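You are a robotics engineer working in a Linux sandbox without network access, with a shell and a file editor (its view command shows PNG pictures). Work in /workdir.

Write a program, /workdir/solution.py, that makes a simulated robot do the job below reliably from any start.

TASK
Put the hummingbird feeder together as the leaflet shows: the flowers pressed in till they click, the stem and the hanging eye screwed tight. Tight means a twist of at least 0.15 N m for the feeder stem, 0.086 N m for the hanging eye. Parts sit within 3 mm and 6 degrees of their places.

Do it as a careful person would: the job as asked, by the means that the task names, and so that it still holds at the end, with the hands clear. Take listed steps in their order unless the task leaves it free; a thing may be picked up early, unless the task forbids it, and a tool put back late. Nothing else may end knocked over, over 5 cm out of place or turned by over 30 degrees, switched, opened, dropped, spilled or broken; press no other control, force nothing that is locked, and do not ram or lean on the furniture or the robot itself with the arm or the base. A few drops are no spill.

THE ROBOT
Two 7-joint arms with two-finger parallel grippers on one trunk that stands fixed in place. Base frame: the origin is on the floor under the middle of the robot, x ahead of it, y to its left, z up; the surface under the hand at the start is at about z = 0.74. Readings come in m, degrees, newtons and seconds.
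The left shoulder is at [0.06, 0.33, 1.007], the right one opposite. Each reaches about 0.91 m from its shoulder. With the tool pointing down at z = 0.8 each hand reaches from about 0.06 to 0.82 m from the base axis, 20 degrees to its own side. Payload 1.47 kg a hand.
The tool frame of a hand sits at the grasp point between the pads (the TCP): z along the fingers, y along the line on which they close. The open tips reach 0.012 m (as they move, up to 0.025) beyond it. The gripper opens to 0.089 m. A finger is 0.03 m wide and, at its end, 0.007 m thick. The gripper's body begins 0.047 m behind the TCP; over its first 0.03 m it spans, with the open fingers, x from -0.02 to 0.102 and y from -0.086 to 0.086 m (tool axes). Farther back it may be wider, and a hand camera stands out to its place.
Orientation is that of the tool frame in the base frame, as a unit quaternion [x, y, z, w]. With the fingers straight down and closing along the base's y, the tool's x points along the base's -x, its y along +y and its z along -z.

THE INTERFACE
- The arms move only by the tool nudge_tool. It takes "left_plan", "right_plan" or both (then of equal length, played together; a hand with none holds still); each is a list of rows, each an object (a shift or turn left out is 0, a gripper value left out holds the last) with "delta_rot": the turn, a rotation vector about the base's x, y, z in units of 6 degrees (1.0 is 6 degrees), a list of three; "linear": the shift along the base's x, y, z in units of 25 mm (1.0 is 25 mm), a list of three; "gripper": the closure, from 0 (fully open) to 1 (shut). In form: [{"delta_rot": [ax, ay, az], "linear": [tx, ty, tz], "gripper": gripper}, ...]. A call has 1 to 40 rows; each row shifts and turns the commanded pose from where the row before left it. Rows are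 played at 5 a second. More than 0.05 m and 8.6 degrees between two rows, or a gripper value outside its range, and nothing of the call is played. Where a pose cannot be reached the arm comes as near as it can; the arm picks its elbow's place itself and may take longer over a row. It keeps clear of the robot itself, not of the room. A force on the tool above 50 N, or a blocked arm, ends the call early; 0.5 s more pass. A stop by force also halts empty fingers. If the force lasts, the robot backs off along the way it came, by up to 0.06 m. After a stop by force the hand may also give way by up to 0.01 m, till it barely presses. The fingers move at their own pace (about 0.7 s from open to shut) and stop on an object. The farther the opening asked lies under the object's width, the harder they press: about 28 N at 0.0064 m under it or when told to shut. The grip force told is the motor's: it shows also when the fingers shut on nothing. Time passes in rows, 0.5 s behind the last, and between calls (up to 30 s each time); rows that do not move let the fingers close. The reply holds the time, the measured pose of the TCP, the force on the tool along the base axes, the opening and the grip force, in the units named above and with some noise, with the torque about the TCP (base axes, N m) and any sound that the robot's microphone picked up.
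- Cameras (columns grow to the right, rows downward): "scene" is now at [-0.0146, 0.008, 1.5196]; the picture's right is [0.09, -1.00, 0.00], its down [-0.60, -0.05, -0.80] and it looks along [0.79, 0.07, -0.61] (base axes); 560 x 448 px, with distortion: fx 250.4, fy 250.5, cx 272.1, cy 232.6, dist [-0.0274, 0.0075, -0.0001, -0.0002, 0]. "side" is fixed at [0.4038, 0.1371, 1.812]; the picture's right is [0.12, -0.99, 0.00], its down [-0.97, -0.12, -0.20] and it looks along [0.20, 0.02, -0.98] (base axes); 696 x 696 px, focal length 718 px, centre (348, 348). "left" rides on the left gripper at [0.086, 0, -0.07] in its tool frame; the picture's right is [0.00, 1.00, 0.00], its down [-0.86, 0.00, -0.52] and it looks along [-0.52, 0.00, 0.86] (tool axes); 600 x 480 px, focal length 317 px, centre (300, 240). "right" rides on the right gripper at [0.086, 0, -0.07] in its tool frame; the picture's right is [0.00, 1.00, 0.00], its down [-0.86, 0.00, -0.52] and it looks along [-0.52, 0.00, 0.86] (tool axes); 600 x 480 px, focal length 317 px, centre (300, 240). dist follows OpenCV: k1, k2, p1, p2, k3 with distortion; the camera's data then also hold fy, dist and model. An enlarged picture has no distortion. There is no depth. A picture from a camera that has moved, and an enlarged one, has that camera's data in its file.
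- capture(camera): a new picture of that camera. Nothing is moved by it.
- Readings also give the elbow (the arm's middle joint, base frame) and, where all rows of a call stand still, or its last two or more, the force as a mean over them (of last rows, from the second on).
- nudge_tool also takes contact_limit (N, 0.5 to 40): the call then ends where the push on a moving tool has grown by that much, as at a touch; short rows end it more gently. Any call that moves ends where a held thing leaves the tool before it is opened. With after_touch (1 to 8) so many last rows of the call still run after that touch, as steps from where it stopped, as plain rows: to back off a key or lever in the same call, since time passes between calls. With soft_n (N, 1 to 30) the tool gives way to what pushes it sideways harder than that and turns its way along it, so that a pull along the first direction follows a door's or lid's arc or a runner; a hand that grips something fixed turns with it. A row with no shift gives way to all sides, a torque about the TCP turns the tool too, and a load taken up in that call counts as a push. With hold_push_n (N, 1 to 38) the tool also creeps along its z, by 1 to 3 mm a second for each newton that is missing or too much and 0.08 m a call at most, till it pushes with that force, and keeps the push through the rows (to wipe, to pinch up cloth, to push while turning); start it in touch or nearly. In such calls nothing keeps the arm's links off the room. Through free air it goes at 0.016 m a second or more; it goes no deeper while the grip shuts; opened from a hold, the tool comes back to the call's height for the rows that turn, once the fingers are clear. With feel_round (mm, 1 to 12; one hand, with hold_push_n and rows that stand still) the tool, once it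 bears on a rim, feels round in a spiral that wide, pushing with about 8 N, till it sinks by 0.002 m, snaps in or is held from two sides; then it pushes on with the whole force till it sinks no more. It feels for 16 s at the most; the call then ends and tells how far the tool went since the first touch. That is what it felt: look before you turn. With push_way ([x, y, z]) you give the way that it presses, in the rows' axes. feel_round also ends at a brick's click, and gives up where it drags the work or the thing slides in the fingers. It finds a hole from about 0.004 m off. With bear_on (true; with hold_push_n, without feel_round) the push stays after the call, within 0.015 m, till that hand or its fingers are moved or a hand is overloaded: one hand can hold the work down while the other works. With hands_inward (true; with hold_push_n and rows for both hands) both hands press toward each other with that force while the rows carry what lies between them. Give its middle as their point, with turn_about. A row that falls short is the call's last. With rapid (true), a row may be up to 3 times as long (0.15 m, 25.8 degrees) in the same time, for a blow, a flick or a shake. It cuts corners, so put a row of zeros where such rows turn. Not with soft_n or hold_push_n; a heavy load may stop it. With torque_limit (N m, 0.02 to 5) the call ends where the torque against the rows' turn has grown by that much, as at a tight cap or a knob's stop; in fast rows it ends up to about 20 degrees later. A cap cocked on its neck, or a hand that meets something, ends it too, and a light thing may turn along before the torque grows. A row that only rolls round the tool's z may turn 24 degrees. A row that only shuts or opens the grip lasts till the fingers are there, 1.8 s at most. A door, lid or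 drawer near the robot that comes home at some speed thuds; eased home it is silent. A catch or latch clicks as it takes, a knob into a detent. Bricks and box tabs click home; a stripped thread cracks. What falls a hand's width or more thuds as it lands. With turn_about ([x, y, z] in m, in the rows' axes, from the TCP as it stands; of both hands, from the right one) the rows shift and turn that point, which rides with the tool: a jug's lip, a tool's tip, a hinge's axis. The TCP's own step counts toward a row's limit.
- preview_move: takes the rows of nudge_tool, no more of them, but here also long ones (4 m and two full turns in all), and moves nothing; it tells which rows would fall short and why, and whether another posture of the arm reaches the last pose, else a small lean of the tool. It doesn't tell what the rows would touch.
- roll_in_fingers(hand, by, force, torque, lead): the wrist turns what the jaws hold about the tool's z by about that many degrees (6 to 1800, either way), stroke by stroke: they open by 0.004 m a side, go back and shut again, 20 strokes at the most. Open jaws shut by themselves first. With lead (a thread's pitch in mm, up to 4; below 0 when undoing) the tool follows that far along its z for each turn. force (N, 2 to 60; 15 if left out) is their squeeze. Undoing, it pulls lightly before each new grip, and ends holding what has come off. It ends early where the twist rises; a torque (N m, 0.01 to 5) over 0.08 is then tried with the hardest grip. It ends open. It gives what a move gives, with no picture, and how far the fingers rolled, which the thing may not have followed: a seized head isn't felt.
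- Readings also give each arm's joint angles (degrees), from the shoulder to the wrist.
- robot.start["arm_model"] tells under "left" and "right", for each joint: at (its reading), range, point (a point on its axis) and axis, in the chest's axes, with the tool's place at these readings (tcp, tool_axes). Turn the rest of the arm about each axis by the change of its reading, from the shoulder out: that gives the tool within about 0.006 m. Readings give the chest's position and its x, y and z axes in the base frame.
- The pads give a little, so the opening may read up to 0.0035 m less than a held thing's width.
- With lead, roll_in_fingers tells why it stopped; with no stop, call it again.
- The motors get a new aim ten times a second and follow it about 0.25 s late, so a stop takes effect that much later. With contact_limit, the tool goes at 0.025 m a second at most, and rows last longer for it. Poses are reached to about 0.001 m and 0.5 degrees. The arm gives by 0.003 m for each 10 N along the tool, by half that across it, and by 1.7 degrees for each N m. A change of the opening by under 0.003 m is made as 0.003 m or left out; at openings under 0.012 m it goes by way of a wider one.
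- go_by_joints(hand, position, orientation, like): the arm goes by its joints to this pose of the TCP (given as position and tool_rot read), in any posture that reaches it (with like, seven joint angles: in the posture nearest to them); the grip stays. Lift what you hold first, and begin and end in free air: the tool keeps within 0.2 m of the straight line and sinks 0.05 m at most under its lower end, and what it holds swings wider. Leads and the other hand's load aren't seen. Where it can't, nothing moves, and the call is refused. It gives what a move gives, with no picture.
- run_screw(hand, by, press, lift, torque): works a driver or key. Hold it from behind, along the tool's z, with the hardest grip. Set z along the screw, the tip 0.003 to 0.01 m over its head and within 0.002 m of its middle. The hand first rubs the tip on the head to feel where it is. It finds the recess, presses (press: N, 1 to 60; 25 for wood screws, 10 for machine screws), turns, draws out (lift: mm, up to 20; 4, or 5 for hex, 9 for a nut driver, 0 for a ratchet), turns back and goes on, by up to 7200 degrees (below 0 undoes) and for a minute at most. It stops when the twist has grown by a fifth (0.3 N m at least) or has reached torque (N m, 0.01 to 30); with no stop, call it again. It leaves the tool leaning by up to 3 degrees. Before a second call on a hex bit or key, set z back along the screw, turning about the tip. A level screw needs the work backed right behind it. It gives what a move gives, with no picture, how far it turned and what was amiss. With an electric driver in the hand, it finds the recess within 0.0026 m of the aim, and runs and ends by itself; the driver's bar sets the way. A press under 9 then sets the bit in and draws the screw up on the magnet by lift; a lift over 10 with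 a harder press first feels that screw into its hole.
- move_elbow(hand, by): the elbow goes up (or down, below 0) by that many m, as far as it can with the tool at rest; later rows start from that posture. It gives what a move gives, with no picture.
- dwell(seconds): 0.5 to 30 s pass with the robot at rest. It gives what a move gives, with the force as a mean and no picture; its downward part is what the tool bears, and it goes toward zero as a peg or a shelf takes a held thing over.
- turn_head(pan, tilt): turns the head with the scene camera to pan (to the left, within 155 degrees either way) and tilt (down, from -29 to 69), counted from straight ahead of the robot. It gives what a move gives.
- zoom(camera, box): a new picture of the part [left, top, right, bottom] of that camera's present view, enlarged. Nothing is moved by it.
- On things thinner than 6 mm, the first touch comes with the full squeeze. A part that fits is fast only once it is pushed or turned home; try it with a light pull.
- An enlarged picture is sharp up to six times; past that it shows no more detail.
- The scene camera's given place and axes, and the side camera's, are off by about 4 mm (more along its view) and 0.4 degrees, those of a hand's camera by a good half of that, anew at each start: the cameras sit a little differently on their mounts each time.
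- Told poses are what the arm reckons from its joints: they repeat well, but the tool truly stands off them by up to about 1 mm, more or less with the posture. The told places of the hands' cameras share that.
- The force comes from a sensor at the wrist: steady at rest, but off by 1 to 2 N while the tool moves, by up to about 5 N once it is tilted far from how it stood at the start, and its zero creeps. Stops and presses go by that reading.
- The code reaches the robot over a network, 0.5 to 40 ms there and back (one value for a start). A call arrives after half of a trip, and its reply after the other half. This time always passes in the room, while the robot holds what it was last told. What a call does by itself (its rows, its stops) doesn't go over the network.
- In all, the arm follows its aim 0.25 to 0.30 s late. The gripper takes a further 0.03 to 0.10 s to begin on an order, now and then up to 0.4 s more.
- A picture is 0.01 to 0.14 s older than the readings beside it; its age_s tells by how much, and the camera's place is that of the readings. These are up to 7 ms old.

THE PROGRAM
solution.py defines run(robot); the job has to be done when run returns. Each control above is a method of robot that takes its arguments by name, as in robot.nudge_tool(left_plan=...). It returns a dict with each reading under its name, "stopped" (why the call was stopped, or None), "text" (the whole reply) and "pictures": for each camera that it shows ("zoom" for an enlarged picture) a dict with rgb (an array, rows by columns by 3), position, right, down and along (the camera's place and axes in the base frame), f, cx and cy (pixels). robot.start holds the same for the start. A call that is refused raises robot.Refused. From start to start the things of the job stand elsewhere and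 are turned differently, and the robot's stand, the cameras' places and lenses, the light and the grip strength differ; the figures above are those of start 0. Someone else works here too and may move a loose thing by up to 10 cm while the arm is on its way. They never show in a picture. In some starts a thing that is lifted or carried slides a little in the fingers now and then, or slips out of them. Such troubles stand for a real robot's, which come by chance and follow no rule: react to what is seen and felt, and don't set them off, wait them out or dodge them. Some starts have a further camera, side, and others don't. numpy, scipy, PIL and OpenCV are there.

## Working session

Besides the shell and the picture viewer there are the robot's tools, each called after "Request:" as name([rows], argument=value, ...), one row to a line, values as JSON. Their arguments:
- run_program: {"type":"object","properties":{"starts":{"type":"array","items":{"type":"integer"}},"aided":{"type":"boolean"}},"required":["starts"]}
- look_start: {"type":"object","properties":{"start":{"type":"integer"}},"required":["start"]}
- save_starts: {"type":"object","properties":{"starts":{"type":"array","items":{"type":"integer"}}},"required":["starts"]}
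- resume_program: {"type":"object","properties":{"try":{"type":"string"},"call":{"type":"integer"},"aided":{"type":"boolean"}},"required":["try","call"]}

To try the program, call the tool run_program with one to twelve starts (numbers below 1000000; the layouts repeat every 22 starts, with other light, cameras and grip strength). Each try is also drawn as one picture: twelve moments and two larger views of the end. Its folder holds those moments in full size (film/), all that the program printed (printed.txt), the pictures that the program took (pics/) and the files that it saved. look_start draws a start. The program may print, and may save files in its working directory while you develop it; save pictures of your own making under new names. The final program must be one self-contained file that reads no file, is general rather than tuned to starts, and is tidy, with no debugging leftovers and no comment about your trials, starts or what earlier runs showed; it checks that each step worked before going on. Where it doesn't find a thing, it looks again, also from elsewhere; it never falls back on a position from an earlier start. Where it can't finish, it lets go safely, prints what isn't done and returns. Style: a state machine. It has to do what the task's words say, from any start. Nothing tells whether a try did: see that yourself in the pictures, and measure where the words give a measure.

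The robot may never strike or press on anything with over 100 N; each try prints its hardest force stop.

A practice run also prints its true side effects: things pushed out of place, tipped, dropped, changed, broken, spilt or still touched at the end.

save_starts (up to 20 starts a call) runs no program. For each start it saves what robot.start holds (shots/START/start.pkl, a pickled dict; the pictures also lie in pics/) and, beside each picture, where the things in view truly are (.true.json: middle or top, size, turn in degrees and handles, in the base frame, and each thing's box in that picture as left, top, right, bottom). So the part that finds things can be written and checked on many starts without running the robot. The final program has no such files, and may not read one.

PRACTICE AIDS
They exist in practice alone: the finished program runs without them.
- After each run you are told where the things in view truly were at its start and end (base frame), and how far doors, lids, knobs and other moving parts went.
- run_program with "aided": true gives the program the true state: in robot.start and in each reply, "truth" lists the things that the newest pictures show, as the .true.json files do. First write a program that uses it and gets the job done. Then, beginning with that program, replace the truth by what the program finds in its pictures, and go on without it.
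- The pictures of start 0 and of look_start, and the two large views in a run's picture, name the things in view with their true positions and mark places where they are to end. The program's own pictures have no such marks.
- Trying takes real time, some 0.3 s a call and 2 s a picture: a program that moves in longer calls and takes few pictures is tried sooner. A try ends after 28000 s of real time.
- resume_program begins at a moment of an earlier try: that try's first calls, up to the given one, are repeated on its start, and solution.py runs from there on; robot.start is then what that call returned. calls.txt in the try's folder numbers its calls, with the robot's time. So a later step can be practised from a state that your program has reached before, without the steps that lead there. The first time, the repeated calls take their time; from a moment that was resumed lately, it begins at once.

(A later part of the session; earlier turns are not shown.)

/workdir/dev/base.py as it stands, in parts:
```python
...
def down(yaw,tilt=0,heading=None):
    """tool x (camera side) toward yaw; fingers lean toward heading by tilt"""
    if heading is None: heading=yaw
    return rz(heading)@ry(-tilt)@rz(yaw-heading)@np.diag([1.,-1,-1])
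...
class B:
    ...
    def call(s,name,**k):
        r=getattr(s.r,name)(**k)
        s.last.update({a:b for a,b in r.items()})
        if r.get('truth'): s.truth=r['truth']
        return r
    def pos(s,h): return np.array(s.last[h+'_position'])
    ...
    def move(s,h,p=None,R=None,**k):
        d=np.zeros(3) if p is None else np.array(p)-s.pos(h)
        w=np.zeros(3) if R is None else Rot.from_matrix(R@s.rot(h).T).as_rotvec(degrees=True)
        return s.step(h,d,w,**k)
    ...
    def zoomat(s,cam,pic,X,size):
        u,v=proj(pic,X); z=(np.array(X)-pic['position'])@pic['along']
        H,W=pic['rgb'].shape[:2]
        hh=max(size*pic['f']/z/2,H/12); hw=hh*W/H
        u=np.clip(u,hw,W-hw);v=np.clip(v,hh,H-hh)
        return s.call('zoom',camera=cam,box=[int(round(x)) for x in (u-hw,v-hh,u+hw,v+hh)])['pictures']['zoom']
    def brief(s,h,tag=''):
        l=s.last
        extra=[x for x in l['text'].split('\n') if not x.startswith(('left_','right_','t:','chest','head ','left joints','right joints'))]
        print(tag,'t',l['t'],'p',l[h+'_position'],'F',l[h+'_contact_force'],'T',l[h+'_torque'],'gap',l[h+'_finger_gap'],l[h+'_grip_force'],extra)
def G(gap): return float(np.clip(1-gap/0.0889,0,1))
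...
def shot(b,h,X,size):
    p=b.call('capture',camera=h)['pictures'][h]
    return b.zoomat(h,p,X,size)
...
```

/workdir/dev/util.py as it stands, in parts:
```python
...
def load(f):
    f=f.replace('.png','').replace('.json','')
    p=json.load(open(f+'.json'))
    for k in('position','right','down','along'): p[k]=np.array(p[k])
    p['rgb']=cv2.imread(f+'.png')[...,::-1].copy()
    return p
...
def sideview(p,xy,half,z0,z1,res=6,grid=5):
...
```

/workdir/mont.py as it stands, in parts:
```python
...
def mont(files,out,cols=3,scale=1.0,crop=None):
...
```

Request:
resume_program(try="runs/009_start1", call=103, aided=true)

```text
start 1: the program ran to its end; ended at 272 s after 135 calls; force stops 0; side effects: hf stem is still touched; picture: runs/010_start1/film.png
truly, at the start (base frame, m): feeder basin middle [0.651, 0.167, 0.778], turned -84.0 degrees; feeder cover middle [0.633, 0.433, 0.755], turned -81.0 degrees; ant moat middle [0.756, -0.095, 0.753], turned -93.0 degrees; moat seal middle [0.745, -0.177, 0.744], turned -88.0 degrees; feeder flower middle [0.603, 0.018, 0.757], turned -87.0 degrees; feeder flower middle [0.606, -0.046, 0.757], turned -87.0 degrees; feeder flower middle [0.609, -0.11, 0.757], turned -87.0 degrees; feeder flower middle [0.667, 0.021, 0.757], turned -87.0 degrees; feeder flower middle [0.67, -0.043, 0.757], turned -87.0 degrees; feeder flower middle [0.673, -0.107, 0.757], turned -87.0 degrees; feeder stem middle [0.795, -0.016, 0.791], turned -99.0 degrees; hanging eye middle [0.856, -0.172, 0.764], turned -86.0 degrees; flower block middle [0.638, -0.044, 0.749], turned -87.0 degrees
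truly, at the end (base frame, m): feeder basin middle [0.655, 0.166, 0.778], turned -134.0 degrees; feeder cover middle [0.656, 0.166, 0.789], turned -131.0 degrees; ant moat middle [0.756, -0.095, 0.753], turned -93.0 degrees; moat seal middle [0.745, -0.177, 0.744], turned -88.0 degrees; feeder flower middle [0.619, 0.123, 0.785], turned -139.0 degrees; feeder flower middle [0.6, 0.176, 0.785], turned -138.0 degrees; feeder flower middle [0.609, -0.11, 0.757], turned -87.0 degrees; feeder flower middle [0.667, 0.021, 0.757], turned -87.0 degrees; feeder flower middle [0.67, -0.043, 0.757], turned -87.0 degrees; feeder flower middle [0.673, -0.107, 0.757], turned -87.0 degrees; feeder stem middle [0.655, 0.166, 0.855], turned -158.0 degrees; hanging eye middle [0.856, -0.172, 0.764], turned -86.0 degrees; flower block middle [0.638, -0.044, 0.749], turned -87.0 degrees; feeder leaflet middle [0.97, 0.123, 0.873], turned -95.0 degrees
 0.16, 0.15, 0.11, 0.08]
    stem [0.656, 0.167, 0.855] -116.0 basin [0.656, 0.167] -93.0 cover -90.0 rel 337.0
turn t 198.9 p [0.6551, 0.1659, 0.8683] F [0.8, -0.7, 10.0] T [0.03, 0.02, 0.15] gap 0.0235 27.9 []
[0.12, 0.1, 0.07, 0.06, 0.04]
    stem [0.656, 0.167, 0.855] -116.0 basin [0.656, 0.167] -93.0 cover -90.0 rel 337.0
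turn t 205.7 p [0.655, 0.1658, 0.8676] F [0.3, 0.6, 10.2] T [0.07, 0.08, 0.12] gap 0.0235 28.1 []
[0.08, 0.08, 0.05, 0.05, 0.03]
    stem [0.656, 0.167, 0.855] -117.0 basin [0.656, 0.167] -93.0 cover -90.0 rel 336.0
turn t 212.5 p [0.6548, 0.1657, 0.8672] F [0.7, -0.1, 9.2] T [0.07, 0.07, 0.21] gap 0.0232 28.1 []
[0.16, 0.12, 0.1, 0.19, 0.13]
    stem [0.656, 0.167, 0.855] -118.0 basin [0.656, 0.167] -94.0 cover -91.0 rel 336.0
turn t 219.3 p [0.6546, 0.1659, 0.867] F [-0.3, 0.3, 9.5] T [-0.02, 0.04, 0.22] gap 0.0232 27.5 []
[0.16, 0.12, 0.09, 0.08, 0.06]
    stem [0.656, 0.167, 0.855] -122.0 basin [0.656, 0.167] -98.0 cover -95.0 rel 336.0
turn t 226.1 p [0.6542, 0.1656, 0.8668] F [1.1, -0.7, 9.4] T [0.13, 0.15, 0.2] gap 0.0232 27.9 []
[0.16, 0.11, 0.09, 0.08, 0.06]
    stem [0.655, 0.167, 0.855] -126.0 basin [0.655, 0.167] -103.0 cover -99.0 rel 337.0
turn t 232.8 p [0.6543, 0.1658, 0.8667] F [0.9, 0.1, 9.3] T [0.1, 0.09, 0.24] gap 0.0232 27.7 []
[0.19, 0.13, 0.1, 0.08, 0.07]
    stem [0.656, 0.167, 0.855] -132.0 basin [0.656, 0.167] -108.0 cover -105.0 rel 336.0
turn t 239.7 p [0.6544, 0.1659, 0.8666] F [0.5, -0.7, 9.5] T [0.1, 0.15, 0.24] gap 0.0232 27.9 []
[0.18, 0.14, 0.1, 0.09, 0.07]
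    stem [0.656, 0.167, 0.855] -137.0 basin [0.656, 0.167] -113.0 cover -110.0 rel 336.0
turn t 246.4 p [0.654, 0.1655, 0.8666] F [1.1, -0.8, 9.1] T [0.13, 0.09, 0.19] gap 0.0232 28.1 []
[0.14, 0.11, 0.08, 0.07, 0.05]
    stem [0.655, 0.166, 0.855] -143.0 basin [0.655, 0.166] -118.0 cover -115.0 rel 335.0
turn t 253.2 p [0.6544, 0.1661, 0.8664] F [0.1, -0.3, 9.3] T [0.09, 0.06, 0.23] gap 0.0232 27.8 []
[0.16, 0.13, 0.1, 0.08, 0.07]
    stem [0.656, 0.167, 0.855] -148.0 basin [0.656, 0.167] -124.0 cover -120.0 rel 336.0
turn t 260.0 p [0.654, 0.166, 0.8663] F [-0.7, 0.2, 8.3] T [0.11, 0.03, 0.18] gap 0.0232 27.7 []
[0.14, 0.12, 0.09, 0.07, 0.06]
    stem [0.656, 0.167, 0.855] -154.0 basin [0.656, 0.167] -129.0 cover -126.0 rel 335.0
turn t 266.8 p [0.654, 0.1657, 0.8664] F [0.5, -0.4, 7.9] T [-0.05, 0.08, 0.22] gap 0.0235 27.8 []
[0.18, 0.12, 0.11, 0.08, 0.07]
    stem [0.655, 0.166, 0.855] -158.0 basin [0.655, 0.166] -134.0 cover -131.0 rel 336.0
```

```bash
cd /workdir; d=$(ls -d runs/* | tail -1); cut -c1-260 $d/printed.txt | head -52
```

```text
turn t 116.5 p [0.6523, 0.1657, 0.8774] F [-0.6, 0.0, 3.5] T [0.06, 0.1, 0.02] gap 0.0235 27.9 []
    stem [0.652, 0.167, 0.858] 160.0 basin [0.652, 0.167] -83.0 cover -80.0 rel 243.0
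turn t 118.7 p [0.6514, 0.1661, 0.8769] F [0.1, 0.1, 2.6] T [0.05, 0.06, 0.02] gap 0.0235 28.1 []
    stem [0.652, 0.167, 0.858] 10.0 basin [0.652, 0.167] -83.0 cover -80.0 rel 93.0
ease t 119.4 p [0.6512, 0.1662, 0.8769] F [1.0, -0.2, -1.6] T [0.04, 0.01, -0.01] gap 0.0235 27.5 []
back t 123.3 p [0.6519, 0.1658, 0.8772] F [0.0, -0.5, -0.5] T [0.07, 0.01, 0.01] gap 0.0357 0.0 []
turn t 132.4 p [0.6531, 0.1662, 0.8762] F [-0.3, -0.2, 5.2] T [0.03, 0.15, 0.01] gap 0.0235 28.2 []
    stem [0.653, 0.167, 0.857] 100.0 basin [0.653, 0.167] -84.0 cover -81.0 rel 184.0
ease t 133.2 p [0.653, 0.1662, 0.8762] F [2.8, -0.5, 1.8] T [0.03, 0.08, 0.0] gap 0.0235 28.2 []
back t 137.1 p [0.6515, 0.1657, 0.8745] F [1.0, -0.4, 0.0] T [0.05, 0.13, -0.01] gap 0.0357 0.1 []
turn t 146.9 p [0.6545, 0.1656, 0.8733] F [1.9, 0.2, 5.1] T [0.12, 0.07, 0.02] gap 0.0235 27.7 []
    stem [0.654, 0.167, 0.856] -169.0 basin [0.654, 0.167] -86.0 cover -83.0 rel 277.0
ease t 147.7 p [0.6535, 0.1658, 0.8731] F [2.9, 0.1, 3.7] T [0.08, 0.12, -0.01] gap 0.0235 27.6 []
back t 152.0 p [0.6522, 0.1664, 0.8707] F [0.8, -0.3, -0.2] T [0.05, 0.1, 0.0] gap 0.0357 0.2 []
turn t 162.3 p [0.6531, 0.166, 0.8697] F [-0.2, 0.4, 5.3] T [0.08, 0.13, 0.01] gap 0.0235 27.7 []
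    stem [0.653, 0.167, 0.855] -79.0 basin [0.653, 0.167] -86.0 cover -83.0 rel 7.0
ease t 163.1 p [0.653, 0.166, 0.8697] F [1.8, -0.2, 2.8] T [0.06, 0.1, 0.0] gap 0.0235 27.6 []
back t 166.9 p [0.652, 0.1658, 0.8683] F [0.0, 0.1, -0.5] T [-0.04, 0.01, -0.01] gap 0.0357 0.1 []
turn t 171.0 p [0.6517, 0.1655, 0.868] F [-0.3, -0.9, -0.1] T [0.01, 0.03, -0.04] gap 0.0235 28.1 ['stopped in row 3 (left hand): the torque grew by the amount asked; the commanded pose is now the measured one']
    stem [0.652, 0.167, 0.855] -102.0 basin [0.652, 0.167] -84.0 cover -81.0 rel 342.0
back t 173.7 p [0.6523, 0.1661, 0.8699] F [0.6, -0.4, -0.2] T [0.04, 0.09, -0.01] gap 0.0357 0.0 []
press t 176.8 p [0.6531, 0.1658, 0.8698] F [-5.8, 1.3, 15.5] T [0.08, 0.32, 0.01] gap 0.0232 27.9 []
turn t 178.5 p [0.6549, 0.1667, 0.8695] F [-0.3, 0.9, 13.3] T [0.07, 0.12, 0.24] gap 0.0232 28.1 []
[0.18, 0.13, 0.11, 0.1, 0.07]
    stem [0.656, 0.168, 0.855] -107.0 basin [0.656, 0.168] -87.0 cover -83.0 rel 340.0
turn t 185.3 p [0.6553, 0.1664, 0.8693] F [-0.6, 0.4, 12.0] T [0.01, 0.03, 0.24] gap 0.0235 28.4 []
[0.18, 0.14, 0.11, 0.09, 0.08]
    stem [0.656, 0.168, 0.855] -111.0 basin [0.656, 0.168] -88.0 cover -85.0 rel 337.0
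turn t 192.1 p [0.6551, 0.1662, 0.8692] F [0.5, -0.3, 11.8] T [0.08, 0.16, 0.29] gap 0.0235 28.8 []
[0.22, 0.16, 0.15, 0.11, 0.08]
    stem [0.656, 0.167, 0.855] -116.0 basin [0.656, 0.167] -93.0 cover -90.0 rel 337.0
turn t 198.9 p [0.6551, 0.1659, 0.8683] F [0.8, -0.7, 10.0] T [0.03, 0.02, 0.15] gap 0.0235 27.9 []
[0.12, 0.1, 0.07, 0.06, 0.04]
    stem [0.656, 0.167, 0.855] -116.0 basin [0.656, 0.167] -93.0 cover -90.0 rel 337.0
turn t 205.7 p [0.655, 0.1658, 0.8676] F [0.3, 0.6, 10.2] T [0.07, 0.08, 0.12] gap 0.0235 28.1 []
[0.08, 0.08, 0.05, 0.05, 0.03]
    stem [0.656, 0.167, 0.855] -117.0 basin [0.656, 0.167] -93.0 cover -90.0 rel 336.0
turn t 212.5 p [0.6548, 0.1657, 0.8672] F [0.7, -0.1, 9.2] T [0.07, 0.07, 0.21] gap 0.0232 28.1 []
[0.16, 0.12, 0.1, 0.19, 0.13]
    stem [0.656, 0.167, 0.855] -118.0 basin [0.656, 0.167] -94.0 cover -91.0 rel 336.0
turn t 219.3 p [0.6546, 0.1659, 0.867] F [-0.3, 0.3, 9.5] T [-0.02, 0.04, 0.22] gap 0.0232 27.5 []
[0.16, 0.12, 0.09, 0.08, 0.06]
    stem [0.656, 0.167, 0.855] -122.0 basin [0.656, 0.167] -98.0 cover -95.0 rel 336.0
turn t 226.1 p [0.6542, 0.1656, 0.8668] F [1.1, -0.7, 9.4] T [0.13, 0.15, 0.2] gap 0.0232 27.9 []
[0.16, 0.11, 0.09, 0.08, 0.06]
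    stem [0.655, 0.167, 0.855] -126.0 basin [0.655, 0.167] -103.0 cover -99.0 rel 337.0
turn t 232.8 p [0.6543, 0.1658, 0.8667] F [0.9, 0.1, 9.3] T [0.1, 0.09, 0.24] gap 0.0232 27.7 []
[0.19, 0.13, 0.1, 0.08, 0.07]
    stem [0.656, 0.167, 0.855] -132.0 basin [0.656, 0.167] -108.0 cover -105.0 rel 336.0
turn t 239.7 p [0.6544, 0.1659, 0.8666] F [0.5, -0.7, 9.5] T [0.1, 0.15, 0.24] gap 0.0232 27.9 []
[0.18, 0.14, 0.1, 0.09, 0.07]
    stem [0.656, 0.167, 0.855] -137.0 basin [0.656, 0.167] -113.0 cover -110.0 rel 336.0
```

```bash
cd /workdir; cat > dev/e6.py <<'E'
def run(robot):
    b=B(robot); h='left'
    b.move('right',[0.42,-0.15,0.95],down(180+60,59,60))
    p=np.array([0.55,0.10,0.87])
    for yaw,g in ((-30,0.02),(60,0.02),(60,0.045),(60,.075)):
        b.move(h,p,down(yaw),grip=G(g),still=3); shot(b,'right',p+[0,0,.08],.26); print(b.pos(h))
    b.move('right',[0.40,-0.42,1.0],down(90+60)); b.brief('right'); print(b.last['right_joint angles'])
    b.move('right',[0.40,-0.45,1.0],down(60)); b.brief('right'); print(b.last['right_joint angles'])
    b.move('left',[0.5,0.3,1.0],down(0));b.move('left',[0.33,0.68,1.0],down(30)); print(b.last['left_joint angles'])
    r=b.call('turn_head',pan=8,tilt=48); print(list(r['pictures']))
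    p=b.call('capture',camera='scene')['pictures']['scene']
    b.zoomat('scene',p,[.7,.1,.74],1.0);print([t for t in b.truth if 'flower' not in t['name']][-4:])
    b.zoomat('scene',p,[.7,-.1,.74],.45)
E
cat dev/base.py dev/e6.py > solution.py
```

```text
(no output)
```

Request:
run_program(starts=[5], aided=true)

```text
start 5: the program ran to its end; ended at 29 s after 21 calls; force stops 0; side effects: none; picture: runs/011_start5/film.png
truly, at the start (base frame, m): feeder basin middle [0.721, 0.145, 0.778], turned -97.0 degrees; feeder cover middle [0.663, 0.421, 0.755], turned -123.0 degrees; ant moat middle [0.819, -0.018, 0.753], turned -59.0 degrees; moat seal middle [0.736, -0.105, 0.744], turned -120.0 degrees; feeder flower middle [0.606, -0.025, 0.757], turned -99.0 degrees; feeder flower middle [0.596, -0.088, 0.757], turned -99.0 degrees; feeder flower middle [0.587, -0.152, 0.757], turned -99.0 degrees; feeder flower middle [0.669, -0.035, 0.757], turned -99.0 degrees; feeder flower middle [0.66, -0.098, 0.757], turned -99.0 degrees; feeder flower middle [0.65, -0.161, 0.757], turned -99.0 degrees; feeder stem middle [0.883, 0.075, 0.791], turned -103.0 degrees; hanging eye middle [0.715, -0.227, 0.764], turned -121.0 degrees; flower block middle [0.628, -0.093, 0.749], turned -99.0 degrees
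truly, at the end (base frame, m): feeder basin middle [0.721, 0.145, 0.778], turned -97.0 degrees; feeder cover middle [0.663, 0.421, 0.755], turned -123.0 degrees; ant moat middle [0.819, -0.018, 0.753], turned -59.0 degrees; moat seal middle [0.736, -0.105, 0.744], turned -120.0 degrees; feeder flower middle [0.606, -0.025, 0.757], turned -99.0 degrees; feeder flower middle [0.596, -0.088, 0.757], turned -99.0 degrees; feeder flower middle [0.587, -0.152, 0.757], turned -99.0 degrees; feeder flower middle [0.669, -0.035, 0.757], turned -99.0 degrees; feeder flower middle [0.66, -0.098, 0.757], turned -99.0 degrees; feeder flower middle [0.65, -0.161, 0.757], turned -99.0 degrees; feeder stem middle [0.883, 0.075, 0.791], turned -103.0 degrees; hanging eye middle [0.715, -0.227, 0.764], turned -121.0 degrees
[0.5501 0.1006 0.8709]
[0.5495 0.1003 0.8695]
[0.5505 0.1005 0.8706]
[0.5496 0.0994 0.8695]
 t 18.8 p [0.3995, -0.4198, 0.9998] F [0.3, -0.3, 0.0] T [0.05, 0.04, 0.01] gap 0.0889 0.0 []
[63.2, -54.9, -55.5, 131.1, -42.2, 88.7, -124.9]
 t 21.9 p [0.3999, -0.4494, 0.9994] F [0.3, 0.1, 0.4] T [-0.01, 0.03, 0.01] gap 0.0889 0.1 []
[43.3, -38.4, -50.1, 131.8, -29.3, 77.2, -53.0]
[21.9, -19.0, -66.7, 118.0, -18.4, 70.5, -7.5]
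[]
[{'name': 'ant moat', 'centre': [0.819, -0.018, 0.753], 'size': [0.056, 0.056, 0.026], 'yaw': -59.0, 'tilt': 0, 'foot_top_z': [0.74, 0.766]}, {'name': 'moat seal', 'centre': [0.736, -0.105, 0.744], 'size': [0.02, 0.02, 0.008], 'yaw': -120.0, 'tilt': 0, 'foot_top_z': [0.74, 0.748]}, {'name': 'feeder stem', 'centre': [0.883, 0.075, 0.791], 'size': [0.026, 0.026, 0.102], 'yaw': -103.0, 'tilt': 0, 'foot_top_z': [0.74, 0.842]}, {'name': 'hanging eye', 'centre': [0.715, -0.227, 0.764], 'size': [0.036, 0.022, 0.049], 'yaw': -121.0, 'tilt': 0, 'foot_top_z': [0.74, 0.789]}]
```

```bash
cd /workdir; cat > t.py <<'E'
from dev.util import *
import glob
d=sorted(glob.glob('runs/*'))[-1]
z=sorted(glob.glob(d+'/pics/*zoom.png'))
mont([sideview(load(f),(.55,.10),125,95,345,2.2,10) for f in z[:4]]+z[4:],'v/a.png',3)
E
python3 t.py
```

```text
(no output)
```

View /workdir/v/a.png

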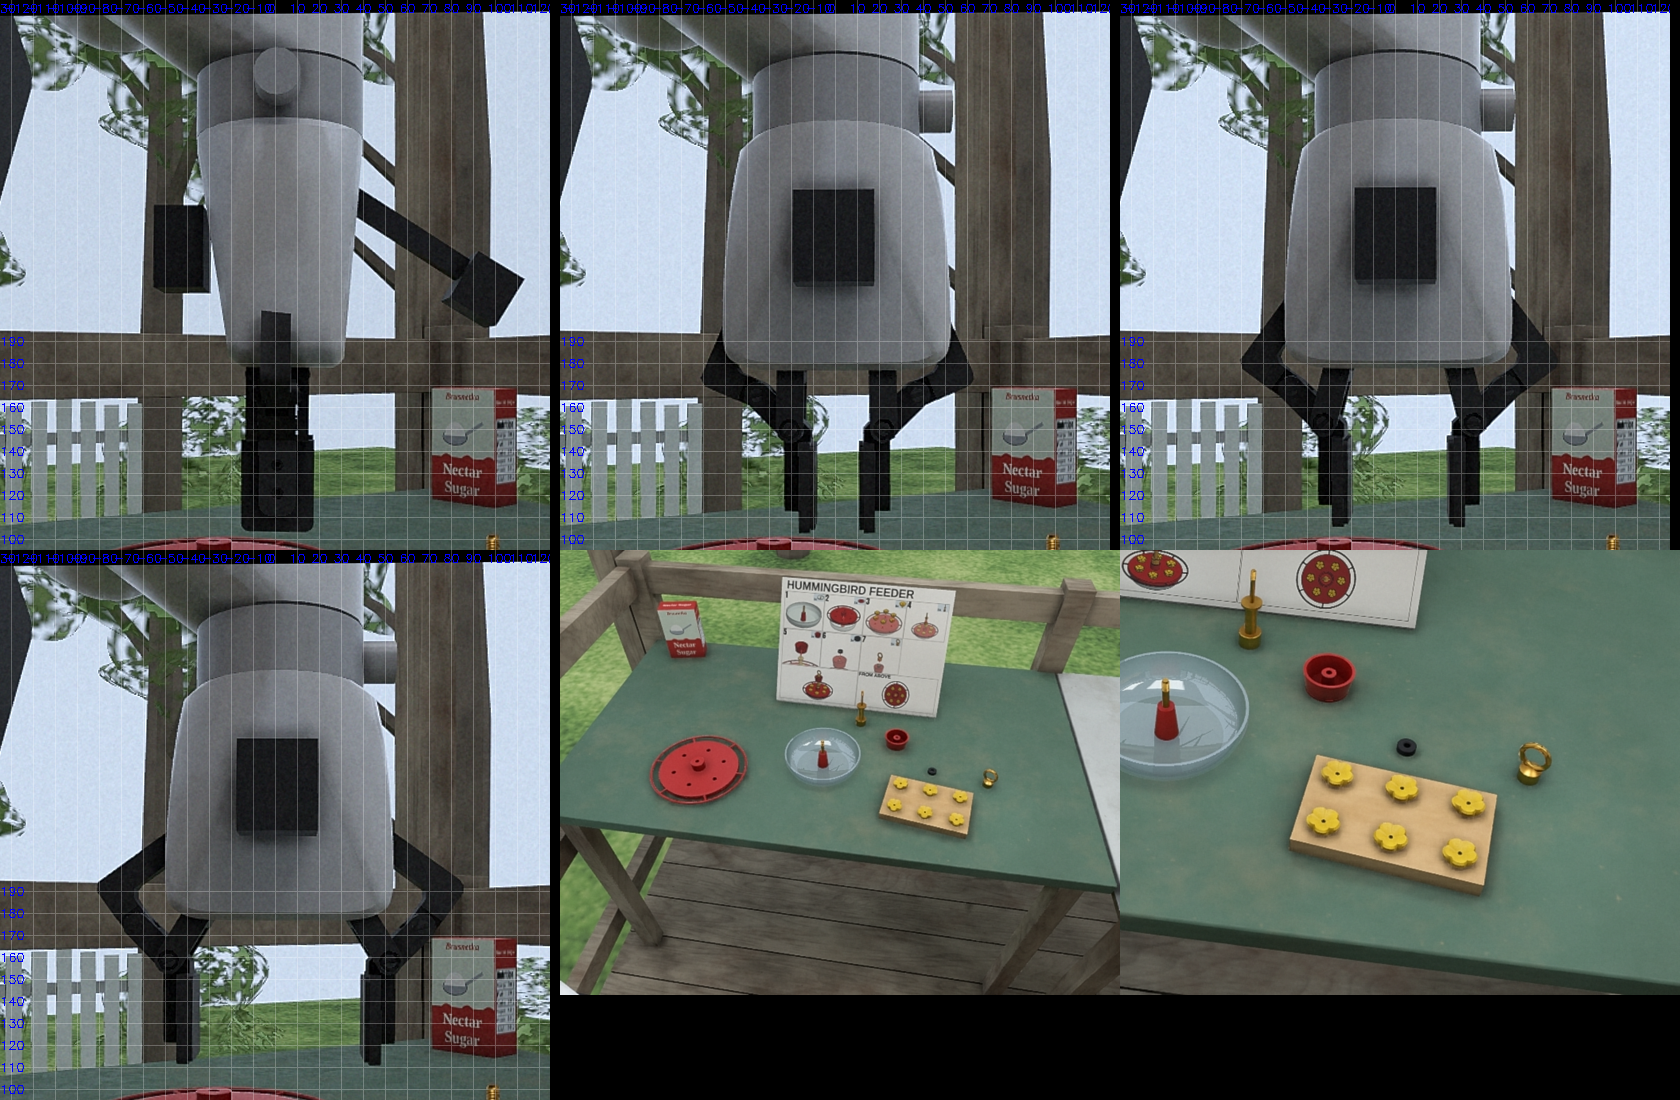

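```bash
cd /workdir
cat > dev/motion.py <<'E'
import re
from dataclasses import dataclass, field, replace

import cv2
import numpy as np
from scipy.optimize import least_squares
from scipy.spatial.transform import Rotation

MM = 0.001
UP = np.array([0.0, 0.0, 1.0])
TABLE = 0.74
FULL_GAP = 0.0889
PAD_WIDTH = 0.030
SHOULDER = {"left": np.array([0.06, 0.33, 1.007]), "right": np.array([0.06, -0.33, 1.007])}
WRIST_REACH = 0.643
WRIST_BACK, WRIST_ASIDE = 0.247, 0.076


class Setback(Exception):
    """A step did not work; the machine looks again and retries."""


def turn_z(degrees):
    c, s = np.cos(np.radians(degrees)), np.sin(np.radians(degrees))
    return np.array([[c, -s, 0], [s, c, 0], [0, 0, 1]])


def turn_y(degrees):
    c, s = np.cos(np.radians(degrees)), np.sin(np.radians(degrees))
    return np.array([[c, 0, s], [0, 1, 0], [-s, 0, c]])


def bearing(vector):
    return float(np.degrees(np.arctan2(vector[1], vector[0])))


def wrap(degrees, period=360.0):
    return (degrees + period / 2) % period - period / 2


def apart(a, b):
    return float(np.hypot(a[0] - b[0], a[1] - b[1]))


@dataclass
class Pose:
    at: np.ndarray
    yaw: float
    lean: float = 0.0

    @property
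    def axes(self):
        return turn_z(self.yaw) @ turn_y(-self.lean) @ np.diag([1.0, -1.0, -1.0])

    def moved(self, by):
        return Pose(self.at + by, self.yaw, self.lean)


def tip_reach(gap):
    aside = 0.0355 - (FULL_GAP - gap) / 2
    return float(np.sqrt(0.055 ** 2 - aside ** 2)) - 0.030


def wrist_of(side, pose):
    along = pose.axes[:, 2]
    out = pose.at - SHOULDER[side]
    out = out - along * (out @ along)
    return pose.at - WRIST_BACK * along - WRIST_ASIDE * out / np.linalg.norm(out)


def reach_left(side, pose):
    return WRIST_REACH - float(np.linalg.norm(wrist_of(side, pose) - SHOULDER[side]))


def hand_points(gap):
    half, tip = gap / 2 / MM, tip_reach(gap) / MM
    knuckle = (55 + 0.73 * half, -36 - 0.75 * half)
    finger = [(half, tip), (half + 7, tip), (half + 13, tip - 10), (half + 13, tip - 25), (half + 19, tip - 42),
              ((half + 19 + knuckle[0]) / 2, (tip - 42 + knuckle[1]) / 2), knuckle]
    points = [(x, s * y, z) for y, z in finger for s in (-1, 1) for x in (-15, 0, 15)]
    points += [(x * w, y, z) for z, w in ((-48, 25), (-80, 29), (-115, 34), (-150, 38))
               for x in np.linspace(-1, 1, 5) for y in np.linspace(-52, 52, 8)]
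    points += [(x, y, z) for x, z in ((-55, -82), (-55, -122), (50, -108), (63, -100), (76, -78), (96, -64), (112, -86))
               for y in (-16, 0, 16)]
    points += [(48 * np.cos(a), 48 * np.sin(a), z) for a in np.arange(12) * np.pi / 6 for z in (-190, -230, -270)]
    return np.array(points) * MM


class Arm:
    def __init__(self, robot, readings, side):
        self.robot, self.readings, self.side = robot, readings, side

    def call(self, control, **arguments):
        reply = getattr(self.robot, control)(**arguments)
        self.readings.update(reply)
        return reply

    def reading(self, name):
        return np.array(self.readings[f"{self.side}_{name}"])

    @property
    def at(self):
        return self.reading("position")

    @property
    def axes(self):
        return Rotation.from_quat(self.reading("tool_rot")).as_matrix()

    @property
    def gap(self):
        return float(self.reading("finger_gap"))

    def heading(self, point):
        return bearing(point - SHOULDER[self.side])

    @property
    def pose(self):
        axes = self.axes
        roll = self.reading("joint angles")[6] * (1 if self.side == "left" else -1)
        near = self.heading(self.at) + roll
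        yaw = near + wrap(bearing(axes[:, 1]) + 90 - near)
        return Pose(self.at, yaw, float(np.degrees(np.arctan2(axes[2, 0], -axes[2, 2]))))

    def play(self, rows, **options):
        for first in range(0, len(rows), 40):
            reply = self.call("nudge_tool", **{f"{self.side}_plan": rows[first:first + 40]}, **options)
            if reply["stopped"]:
                break
        return reply

    @staticmethod
    def row(shift=(0, 0, 0), turn=(0, 0, 0)):
        return {"linear": [float(v) / 0.025 for v in shift], "delta_rot": [float(v) / 6 for v in turn]}

    def shift(self, by, step=0.02, rest=0, **options):
        count = max(1, int(np.ceil(np.linalg.norm(by) / step)))
        return self.play([self.row(np.asarray(by) / count)] * count + [self.row()] * rest, **options)

    def roll(self, degrees, step=22, **options):
        count = max(1, int(np.ceil(abs(degrees) / step)))
        return self.play([self.row(turn=UP * degrees / count)] * count, **options)

    def follow(self, poses, step=0.035):
        rows, last, axes = [], self.pose, self.axes
        for goal in poses:
            count = int(np.ceil(max(np.linalg.norm(goal.at - last.at) / step,
                                    np.hypot(goal.yaw - last.yaw, goal.lean - last.lean) / 7.5, 1)))
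            for pose in between(last, goal, count):
                turn = Rotation.from_matrix(pose.axes @ axes.T).as_rotvec(degrees=True)
                rows.append(self.row((goal.at - last.at) / count, turn))
                axes = pose.axes
            last = goal
        reply = self.play(rows + [self.row()])
        if reply["stopped"]:
            raise Setback(reply["stopped"])
        if np.linalg.norm(self.at - last.at) > 6 * MM:
            raise Setback(f"the {self.side} hand fell short of its aim")

    def settle(self, point):
        for _ in range(4):
            miss = point - self.at
            if np.hypot(*miss[:2]) < 0.45 * MM and abs(miss[2]) < 0.6 * MM:
                break
            self.shift(0.7 * miss, rest=1)

    def open(self, gap):
        return self.play([{"gripper": float(np.clip(1 - gap / FULL_GAP, 0, 1))}])


def between(a, b, count):
    return [Pose(a.at + (b.at - a.at) * k, a.yaw + (b.yaw - a.yaw) * k, a.lean + (b.lean - a.lean) * k)
            for k in np.arange(1, count + 1) / count]


def intrusion(points, columns, margin):
    """How far the points would have to rise to clear the columns (rows of x, y, radius, top)."""
    distance = np.linalg.norm(points[:, None, :2] - columns[None, :, :2], axis=2)
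    depth = columns[None, :, 3] - points[:, None, 2]
    return float(np.max(depth, where=distance < columns[:, 2] + margin, initial=-1.0))
E
cat > dev/log.py <<'E'


import pickle, sys
class Logged:
    def __init__(s, robot):
        s._r = robot; s.start = robot.start; s.Refused = robot.Refused; s.log = []; s.n = 0
    def __getattr__(s, name):
        def f(**k):
            fr = sys._getframe(1); st = []
            while fr and len(st) < 8: st.append(fr.f_code.co_name); fr = fr.f_back
            r = getattr(s._r, name)(**k); s.n += 1
            e = {a: b for a, b in r.items() if a != 'pictures'}
            e.update(call=name, args=k, stack=st, n=s.n, tag=getattr(Logged, 'tag', None))
            s.log.append(e)
            return r
        return f
    def save(s): pickle.dump(s.log, open('log.pkl', 'wb'))
E
cat > dev/aided.py <<'E'

# kind: width, grip height, floor, radius, height
P={'cover':(30,22,15,110,30),'flower':(31,18.5,14.5,16,22),'stem':(24,57.5,44,13,102),'moat':(56,24,13,28,26),'seal':(20,5.5,1.8,10,8),'eye':(36,31,21,18,49),'basin':(20,36,28,85,77),'block':(0,0,0,0,18)}
PARK={'left':Pose(np.array([.36,.62,.97]),30),'right':Pose(np.array([.42,-.45,.97]),0)}
class J:
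    def __init__(s,robot):
        s.r=robot; s.rd=dict(robot.start); s.L=Arm(robot,s.rd,'left'); s.R=Arm(robot,s.rd,'right'); s.w={}; s.upd(robot.start)
    def upd(s,r):
        new={}
        for t in r.get('truth',[]):
            k=t['name'].split()[-1]
            if k in P: new.setdefault(k,[]).append(dict(kind=k,at=np.array(t['centre'][:2]+[t['foot_top_z'][0]]),yaw=t['yaw'],tilt=t['tilt']))
        s.seen=new
        for k in new:
            if k!='flower' or len(new[k])==6: s.w[k]=new[k]
    def cols(s,skip=None):
        c=[[.96,y,.03,.80] for y in np.arange(-.08,.35,.03)]
        for k,l in s.w.items():
            for t in l:
                if skip is not None and k==skip['kind'] and (k!='flower' or apart(t['at'],skip['at'])<.02): continue
                if k=='flower' and t['at'][2]>.78: continue
                if k=='block': c+=[[*(t['at']+turn_z(t['yaw'])@[x,y,0])[:2],.036,.758] for x in(-.064,0,.064) for y in(-.032,.032)]
                elif k=='basin': c+=[[*t['at'][:2],.085,.782],[*t['at'][:2],.01,.817]]
                elif k=='cover': c+=[[*t['at'][:2],.11,t['at'][2]+.012],[*t['at'][:2],.015,t['at'][2]+.03]]
                else: c.append([*t['at'][:2],P[k][3]*MM,t['at'][2]+P[k][4]*MM])
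        return np.array(c)
    def zoom(s,cam,pic,X,size):
        d=X-pic['position'];z=d@pic['along'];u=pic['cx']+pic['f']*(d@pic['right'])/z;v=pic['cy']+pic['f']*(d@pic['down'])/z
        H,W=pic['rgb'].shape[:2]; hh=min(max(size*pic['f']/z/2,H/12),H/2); hw=hh*W/H
        u=np.clip(u,hw,W-hw);v=np.clip(v,hh,H-hh)
        r=s.r.zoom(camera=cam,box=[int(round(x)) for x in (u-hw,v-hh,u+hw,v+hh)]); s.upd(r)
    def shot(s,a,X,size,tag):
        Logged.tag=tag; A=a.axes; p=dict(s.r.start['pictures'][a.side])
        p.update(position=a.at+A@[.086,0,-.07],right=A[:,1],down=A@[-.856,0,-.517],along=A@[-.517,0,.856])
        s.zoom(a.side,p,X,size); Logged.tag=None
    def travel(s,a,goal,skip=None,load=None):
        pts=hand_points(a.gap)
        if load is not None: pts=np.vstack([pts,load])
        st=a.pose; c=s.cols(skip); z=max(st.at[2],goal.at[2])
        for q in [st]+between(st,goal,20):
            W=q.at+pts@q.axes.T
            z=max(z,q.at[2]+intrusion(W,c,.012)+.012,q.at[2]+TABLE+.015-W[:,2].min())
        a.follow([st.moved(UP*(z-st.at[2])),goal.moved(UP*(z-goal.at[2])),goal],.035 if load is None else .02)
    def survey(s):
        for a in (s.L,s.R):
            if np.linalg.norm(a.at-PARK[a.side].at)>.01: s.travel(a,PARK[a.side])
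        s.r.turn_head(pan=8,tilt=48); Logged.tag='survey'
        r=s.r.capture(camera='scene');p=r['pictures']['scene']
        s.zoom('scene',p,np.array([.7,-.08,.74]),.5);s.zoom('scene',p,np.array([.7,.35,.74]),.5); s.upd(r); Logged.tag=None
    def grip_pose(s,t,yaw,lean,width=None):
        w,gz,fz=np.array(P[t['kind']][:3])*MM
        if width: w=width
        H=gz-fz; th=np.radians(max(abs(lean),.01)); sg=1 if lean>=0 else -1
        lo=-H*np.tan(th); hi=min(H/np.tan(th),PAD_WIDTH/np.cos(th)+lo)
        q=Pose(np.zeros(3),yaw,lean)
        q.at=t['at']+UP*fz-sg*turn_z(yaw)[:,0]*(lo+hi)/2-q.axes@[-sg*PAD_WIDTH/2,0,tip_reach(w)]
        return q
    def plan(s,a,t,leans,flat=False):
        best=None;c=s.cols(t);hd=a.heading(t['at']);gap=(P[t['kind']][0]+14)*MM;pts=hand_points(gap)
        yaws=hd+np.arange(-120,121,10)
        if flat: yaws=[hd+wrap(t['yaw']-hd+k) for k in(0,180) if abs(wrap(t['yaw']-hd+k))<=120]
        for lean in leans:
            for yaw in yaws:
                q=s.grip_pose(t,yaw,lean); rl=reach_left(a.side,q)
                if rl<0: continue
                W=q.at+pts@q.axes.T
                ok=[m for m in(.003,.008,.016) if intrusion(W,c,m)<0]
                if not ok: continue
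                cost=abs(lean)+.03*abs(yaw-hd)+(3-len(ok))*8+max(0,.015-rl)*500
                if t['kind']=='eye' and not flat: cost+=abs(wrap(yaw-t['yaw'],90))
                if best is None or cost<best[0]: best=(cost,q)
        return best and best[1]
    def near(s,t):
        l=s.seen.get(t['kind'])
        if not l: raise Setback('not seen')
        return min(l,key=lambda u:np.linalg.norm(u['at']-t['at']))
    def pick(s,a,t,q):
        k=t['kind']; h=P[k][4]*MM; size=max(2.6*P[k][3]*MM,h*1.2,.06)
        a.open((P[k][0]+14)*MM)
        s.travel(a,q.moved(UP*(h-P[k][2]*MM+.02)))
        s.shot(a,t['at']+UP*h/2,size,'pre '+k); u=s.near(t)
        if np.linalg.norm(u['at']-t['at'])>.003: print('MOVED',t,u); raise Setback('moved')
        a.follow([q.moved(UP*.004)],.015); a.settle(q.at+UP*.004)
        r=a.shift(q.at-a.at,.002,1,contact_limit=4)
        a.open(0); print(k,a.side,'grip',round(q.yaw),q.lean,a.gap,a.reading('contact_force'),r['stopped'],a.reading('joint angles'))
        s.shot(a,t['at']+UP*h/2,size,'gripped '+k); u=s.near(t)
        if a.gap<.003: print('EMPTY',t,u); raise Setback('empty')
        off=a.axes.T@(u['at']-a.at); ang=np.arange(24)*np.pi/12
        load=off+(np.c_[np.cos(ang),np.sin(ang),0*ang]*P[k][3]*MM)@a.axes
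        return off,load,size
    def held(s,a,t,off,size):
        k=t['kind'];e=a.at+a.axes@off
        s.shot(a,e+UP*P[k][4]*MM/2,size,'held '+k); u=s.near(dict(t,at=e)); o=a.axes.T@(u['at']-a.at)
        if np.linalg.norm(o-off)>.0018 or u['tilt']>1: print('SLID',k,np.round((o-off)/MM,1),u['tilt'],a.gap,s.r.n); return o
        return off
    def relay(s,t):
        opts=[(q.lean,a.side,a,q) for a in(s.L,s.R) for q in [s.plan(a,t,range(0,61,4))] if q]
        if not opts: raise Setback('no grip')
        _,_,a,q=min(opts); o=s.L if a is s.R else s.R
        if np.linalg.norm(o.at-PARK[o.side].at)>.01: s.travel(o,PARK[o.side])
        c=s.cols(t);best=None
        for x in np.arange(.53,.75,.01):
            for y in np.arange(-.2,.3,.01):
                p=np.array([x,y,TABLE]); free=np.min(np.hypot(c[:,0]-x,c[:,1]-y)-c[:,2])-P[t['kind']][3]*MM
                if free<.012 or apart(p,SHOULDER['left'])>.69: continue
                g=s.grip_pose(dict(t,at=p),a.heading(p),q.lean)
                if reach_left(a.side,g)<0.003 or intrusion(g.at+hand_points((P[t['kind']][0]+14)*MM)@g.axes.T,c,.006)>0: continue
                cost=apart(p,t['at'])-5*min(free,.04)
                if best is None or cost<best[0]: best=(cost,g,p)
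        if best is None: raise Setback('no spot')
        off,load,size=s.pick(a,t,q); g=best[1]
        s.travel(a,g.moved(UP*.012),t,load); s.held(a,t,off,size)
        r=a.shift(-UP*.02,.002,contact_limit=2.5); print('  staged',best[2],np.round((a.at-g.at)/MM,1),a.reading('joint angles'))
        a.open((P[t['kind']][0]+14)*MM); a.shift(UP*(P[t['kind']][4]-P[t['kind']][2]+20)*MM)
        s.shot(a,best[2],size,'staged '+t['kind'])
        if a is s.R: s.travel(a,PARK['right'])
    def screw(s,a,tight,axis):
        total=0; z=a.at[2]; g=a.gap; hd=a.heading(a.at)
        for i in range(8):
            y0=a.pose.yaw
            a.play([a.row()]*3,hold_push_n=3)
            r=a.roll(hd-125-y0,15,hold_push_n=3,torque_limit=.06); total+=y0-a.pose.yaw
            print('  stroke',round(total),a.at,a.reading('contact_force'),a.reading('torque'),bool(r['stopped']))
            a.open(g+.012 if g>.015 else .048)
            if r['stopped'] and total>600: break
            back=hd+125-a.pose.yaw
            if g<.015: back=180*(back//180)
            a.roll(back); a.settle(np.r_[axis[:2],z-total/360*.0015]); a.open(0)
        if a.pose.yaw-hd<-60: a.roll(180)
        a.settle(np.r_[axis[:2],z-total/360*.0015]); a.open(0)
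        a.play([a.row()]*8,hold_push_n=16); tq=[]
        for i in range(12):
            a.roll(-3); tq.append(float(a.reading('torque')[2]))
            if tq[-1]>=tight: break
        print('  twist',tq,a.reading('contact_force'),'call',s.r.n)
        a.shift(UP*.005); a.open(g+.012); a.shift(UP*.07)
    def fit(s,k,n):
        a=s.L
        if k=='flower':
            t=min([f for f in s.w[k] if f['at'][2]<.76],key=lambda f:apart(f['at'],SHOULDER['left']))
        else: t=s.w[k][0]
        if t['tilt']>10: print('TIPPED',t); raise StopIteration
        q=s.plan(a,t,range(0,37,3) if k in('flower','cover') else [0],k=='eye')
        if q is None:
            s.relay(t); t=s.w[k][0]; q=s.plan(a,t,[0],k=='eye')
            if q is None: raise Setback('no grip after relay')
        off,load,size=s.pick(a,t,q)
        def seat():
            b=s.w['basin'][0]['at']; c=s.w['cover'][0]
            if k=='flower': return c['at']+turn_z(c['yaw']+60*n)@[.056,0,0]
            return np.r_[b[:2],{'cover':.774,'stem':.808,'moat':.863,'seal':.885,'eye':.897}[k]]
        entry={'cover':.035,'flower':.012,'stem':.009,'moat':.043,'seal':.021,'eye':.009}[k]
        p=seat(); g=Pose(p,a.heading(p)+(100 if k in('stem','eye') else np.clip(q.yaw-a.heading(p),-60,60)),q.lean); g.at=p-g.axes@off
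        s.travel(a,g.moved(UP*(entry+.014)),t,load)
        s.shot(a,s.w['basin'][0]['at']+UP*.05,.4,'over '+k)
        if np.linalg.norm(seat()-p)>.003: print('TARGET MOVED',p,seat())
        p=seat(); off=s.held(a,t,off,size); g.at=p-g.axes@off
        a.follow([g.moved(UP*(entry+.014)),g.moved(UP*(entry+.003))],.01); a.settle(g.at+UP*(entry+.003))
        r=a.shift(-UP*(entry+.012),.003,contact_limit=3); print('  down',np.round((a.at-g.at)/MM,1),(r['stopped'] or '')[30:70],a.reading('contact_force'),'call',s.r.n)
        if k=='flower':
            r=a.play([a.row()]*9,hold_push_n=22); print('  press',np.round((a.at-g.at)/MM,1),r.get('heard'),a.reading('contact_force'))
            a.shift(UP*.009)
        if k in('stem','eye'): s.screw(a,.24 if k=='stem' else .15,g.at)
        else:
            a.open(a.gap+.007); a.shift(UP*.04)
        s.shot(a,s.w['basin'][0]['at']+UP*.05,.4,'after '+k); print('  ->',s.near(dict(t,at=p)),np.round(p,4))
        if k!='flower' or n==5: s.shot(a,np.r_[s.w['basin'][0]['at'][:2],.81 if k in('cover','flower') else .89],.07,'afterzoom '+k)
        if k=='flower': s.w[k]=[f for f in s.w[k] if apart(f['at'],t['at'])>.02 and f['at'][2]<.78]
    def go(s):
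        s.survey()
        for a in(s.R,s.L):
            b=s.w['block'][0]['at']; hd=a.heading(b); u=turn_z(hd)[:,0]
            c=b-u*max(0,apart(b,SHOULDER[a.side])-.68)
            for dy,lean,z,back in((-100,0,.13,0),(0,30,.12,.05),(0,0,.17,0),(100,0,.13,0)):
                s.travel(a,Pose(c+UP*z-u*back,hd+dy,lean)); a.play([a.row()]); Logged.tag='calib'; s.upd(s.r.capture(camera=a.side)); Logged.tag=None
            if a is s.R: s.travel(a,PARK['right'])
        for k,n in [('cover',0)]+[('flower',i) for i in range(6)]+[(k,0) for k in('stem','moat','seal','eye')]:
            for attempt in range(3):
                try: s.fit(k,n); break
                except Setback as e:
                    print('SETBACK',k,e,'call',s.r.n,s.rd.get('heard'))
                    for a in(s.L,s.R):
                        if a.at[2]<.96: a.open(min(a.gap+.02,.08)); a.shift(UP*.05); s.shot(a,a.at-UP*.1,.5,'setback')
                    s.survey(); print(s.w[k])
            else: return
def run(robot):
    r=Logged(robot)
    try: J(r).go()
    except StopIteration: pass
    finally: r.save()
    print(' '*2500)
E
cat dev/motion.py dev/log.py dev/aided.py > solution.py; python3 -c "import solution"
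```

```text
(no output)
```

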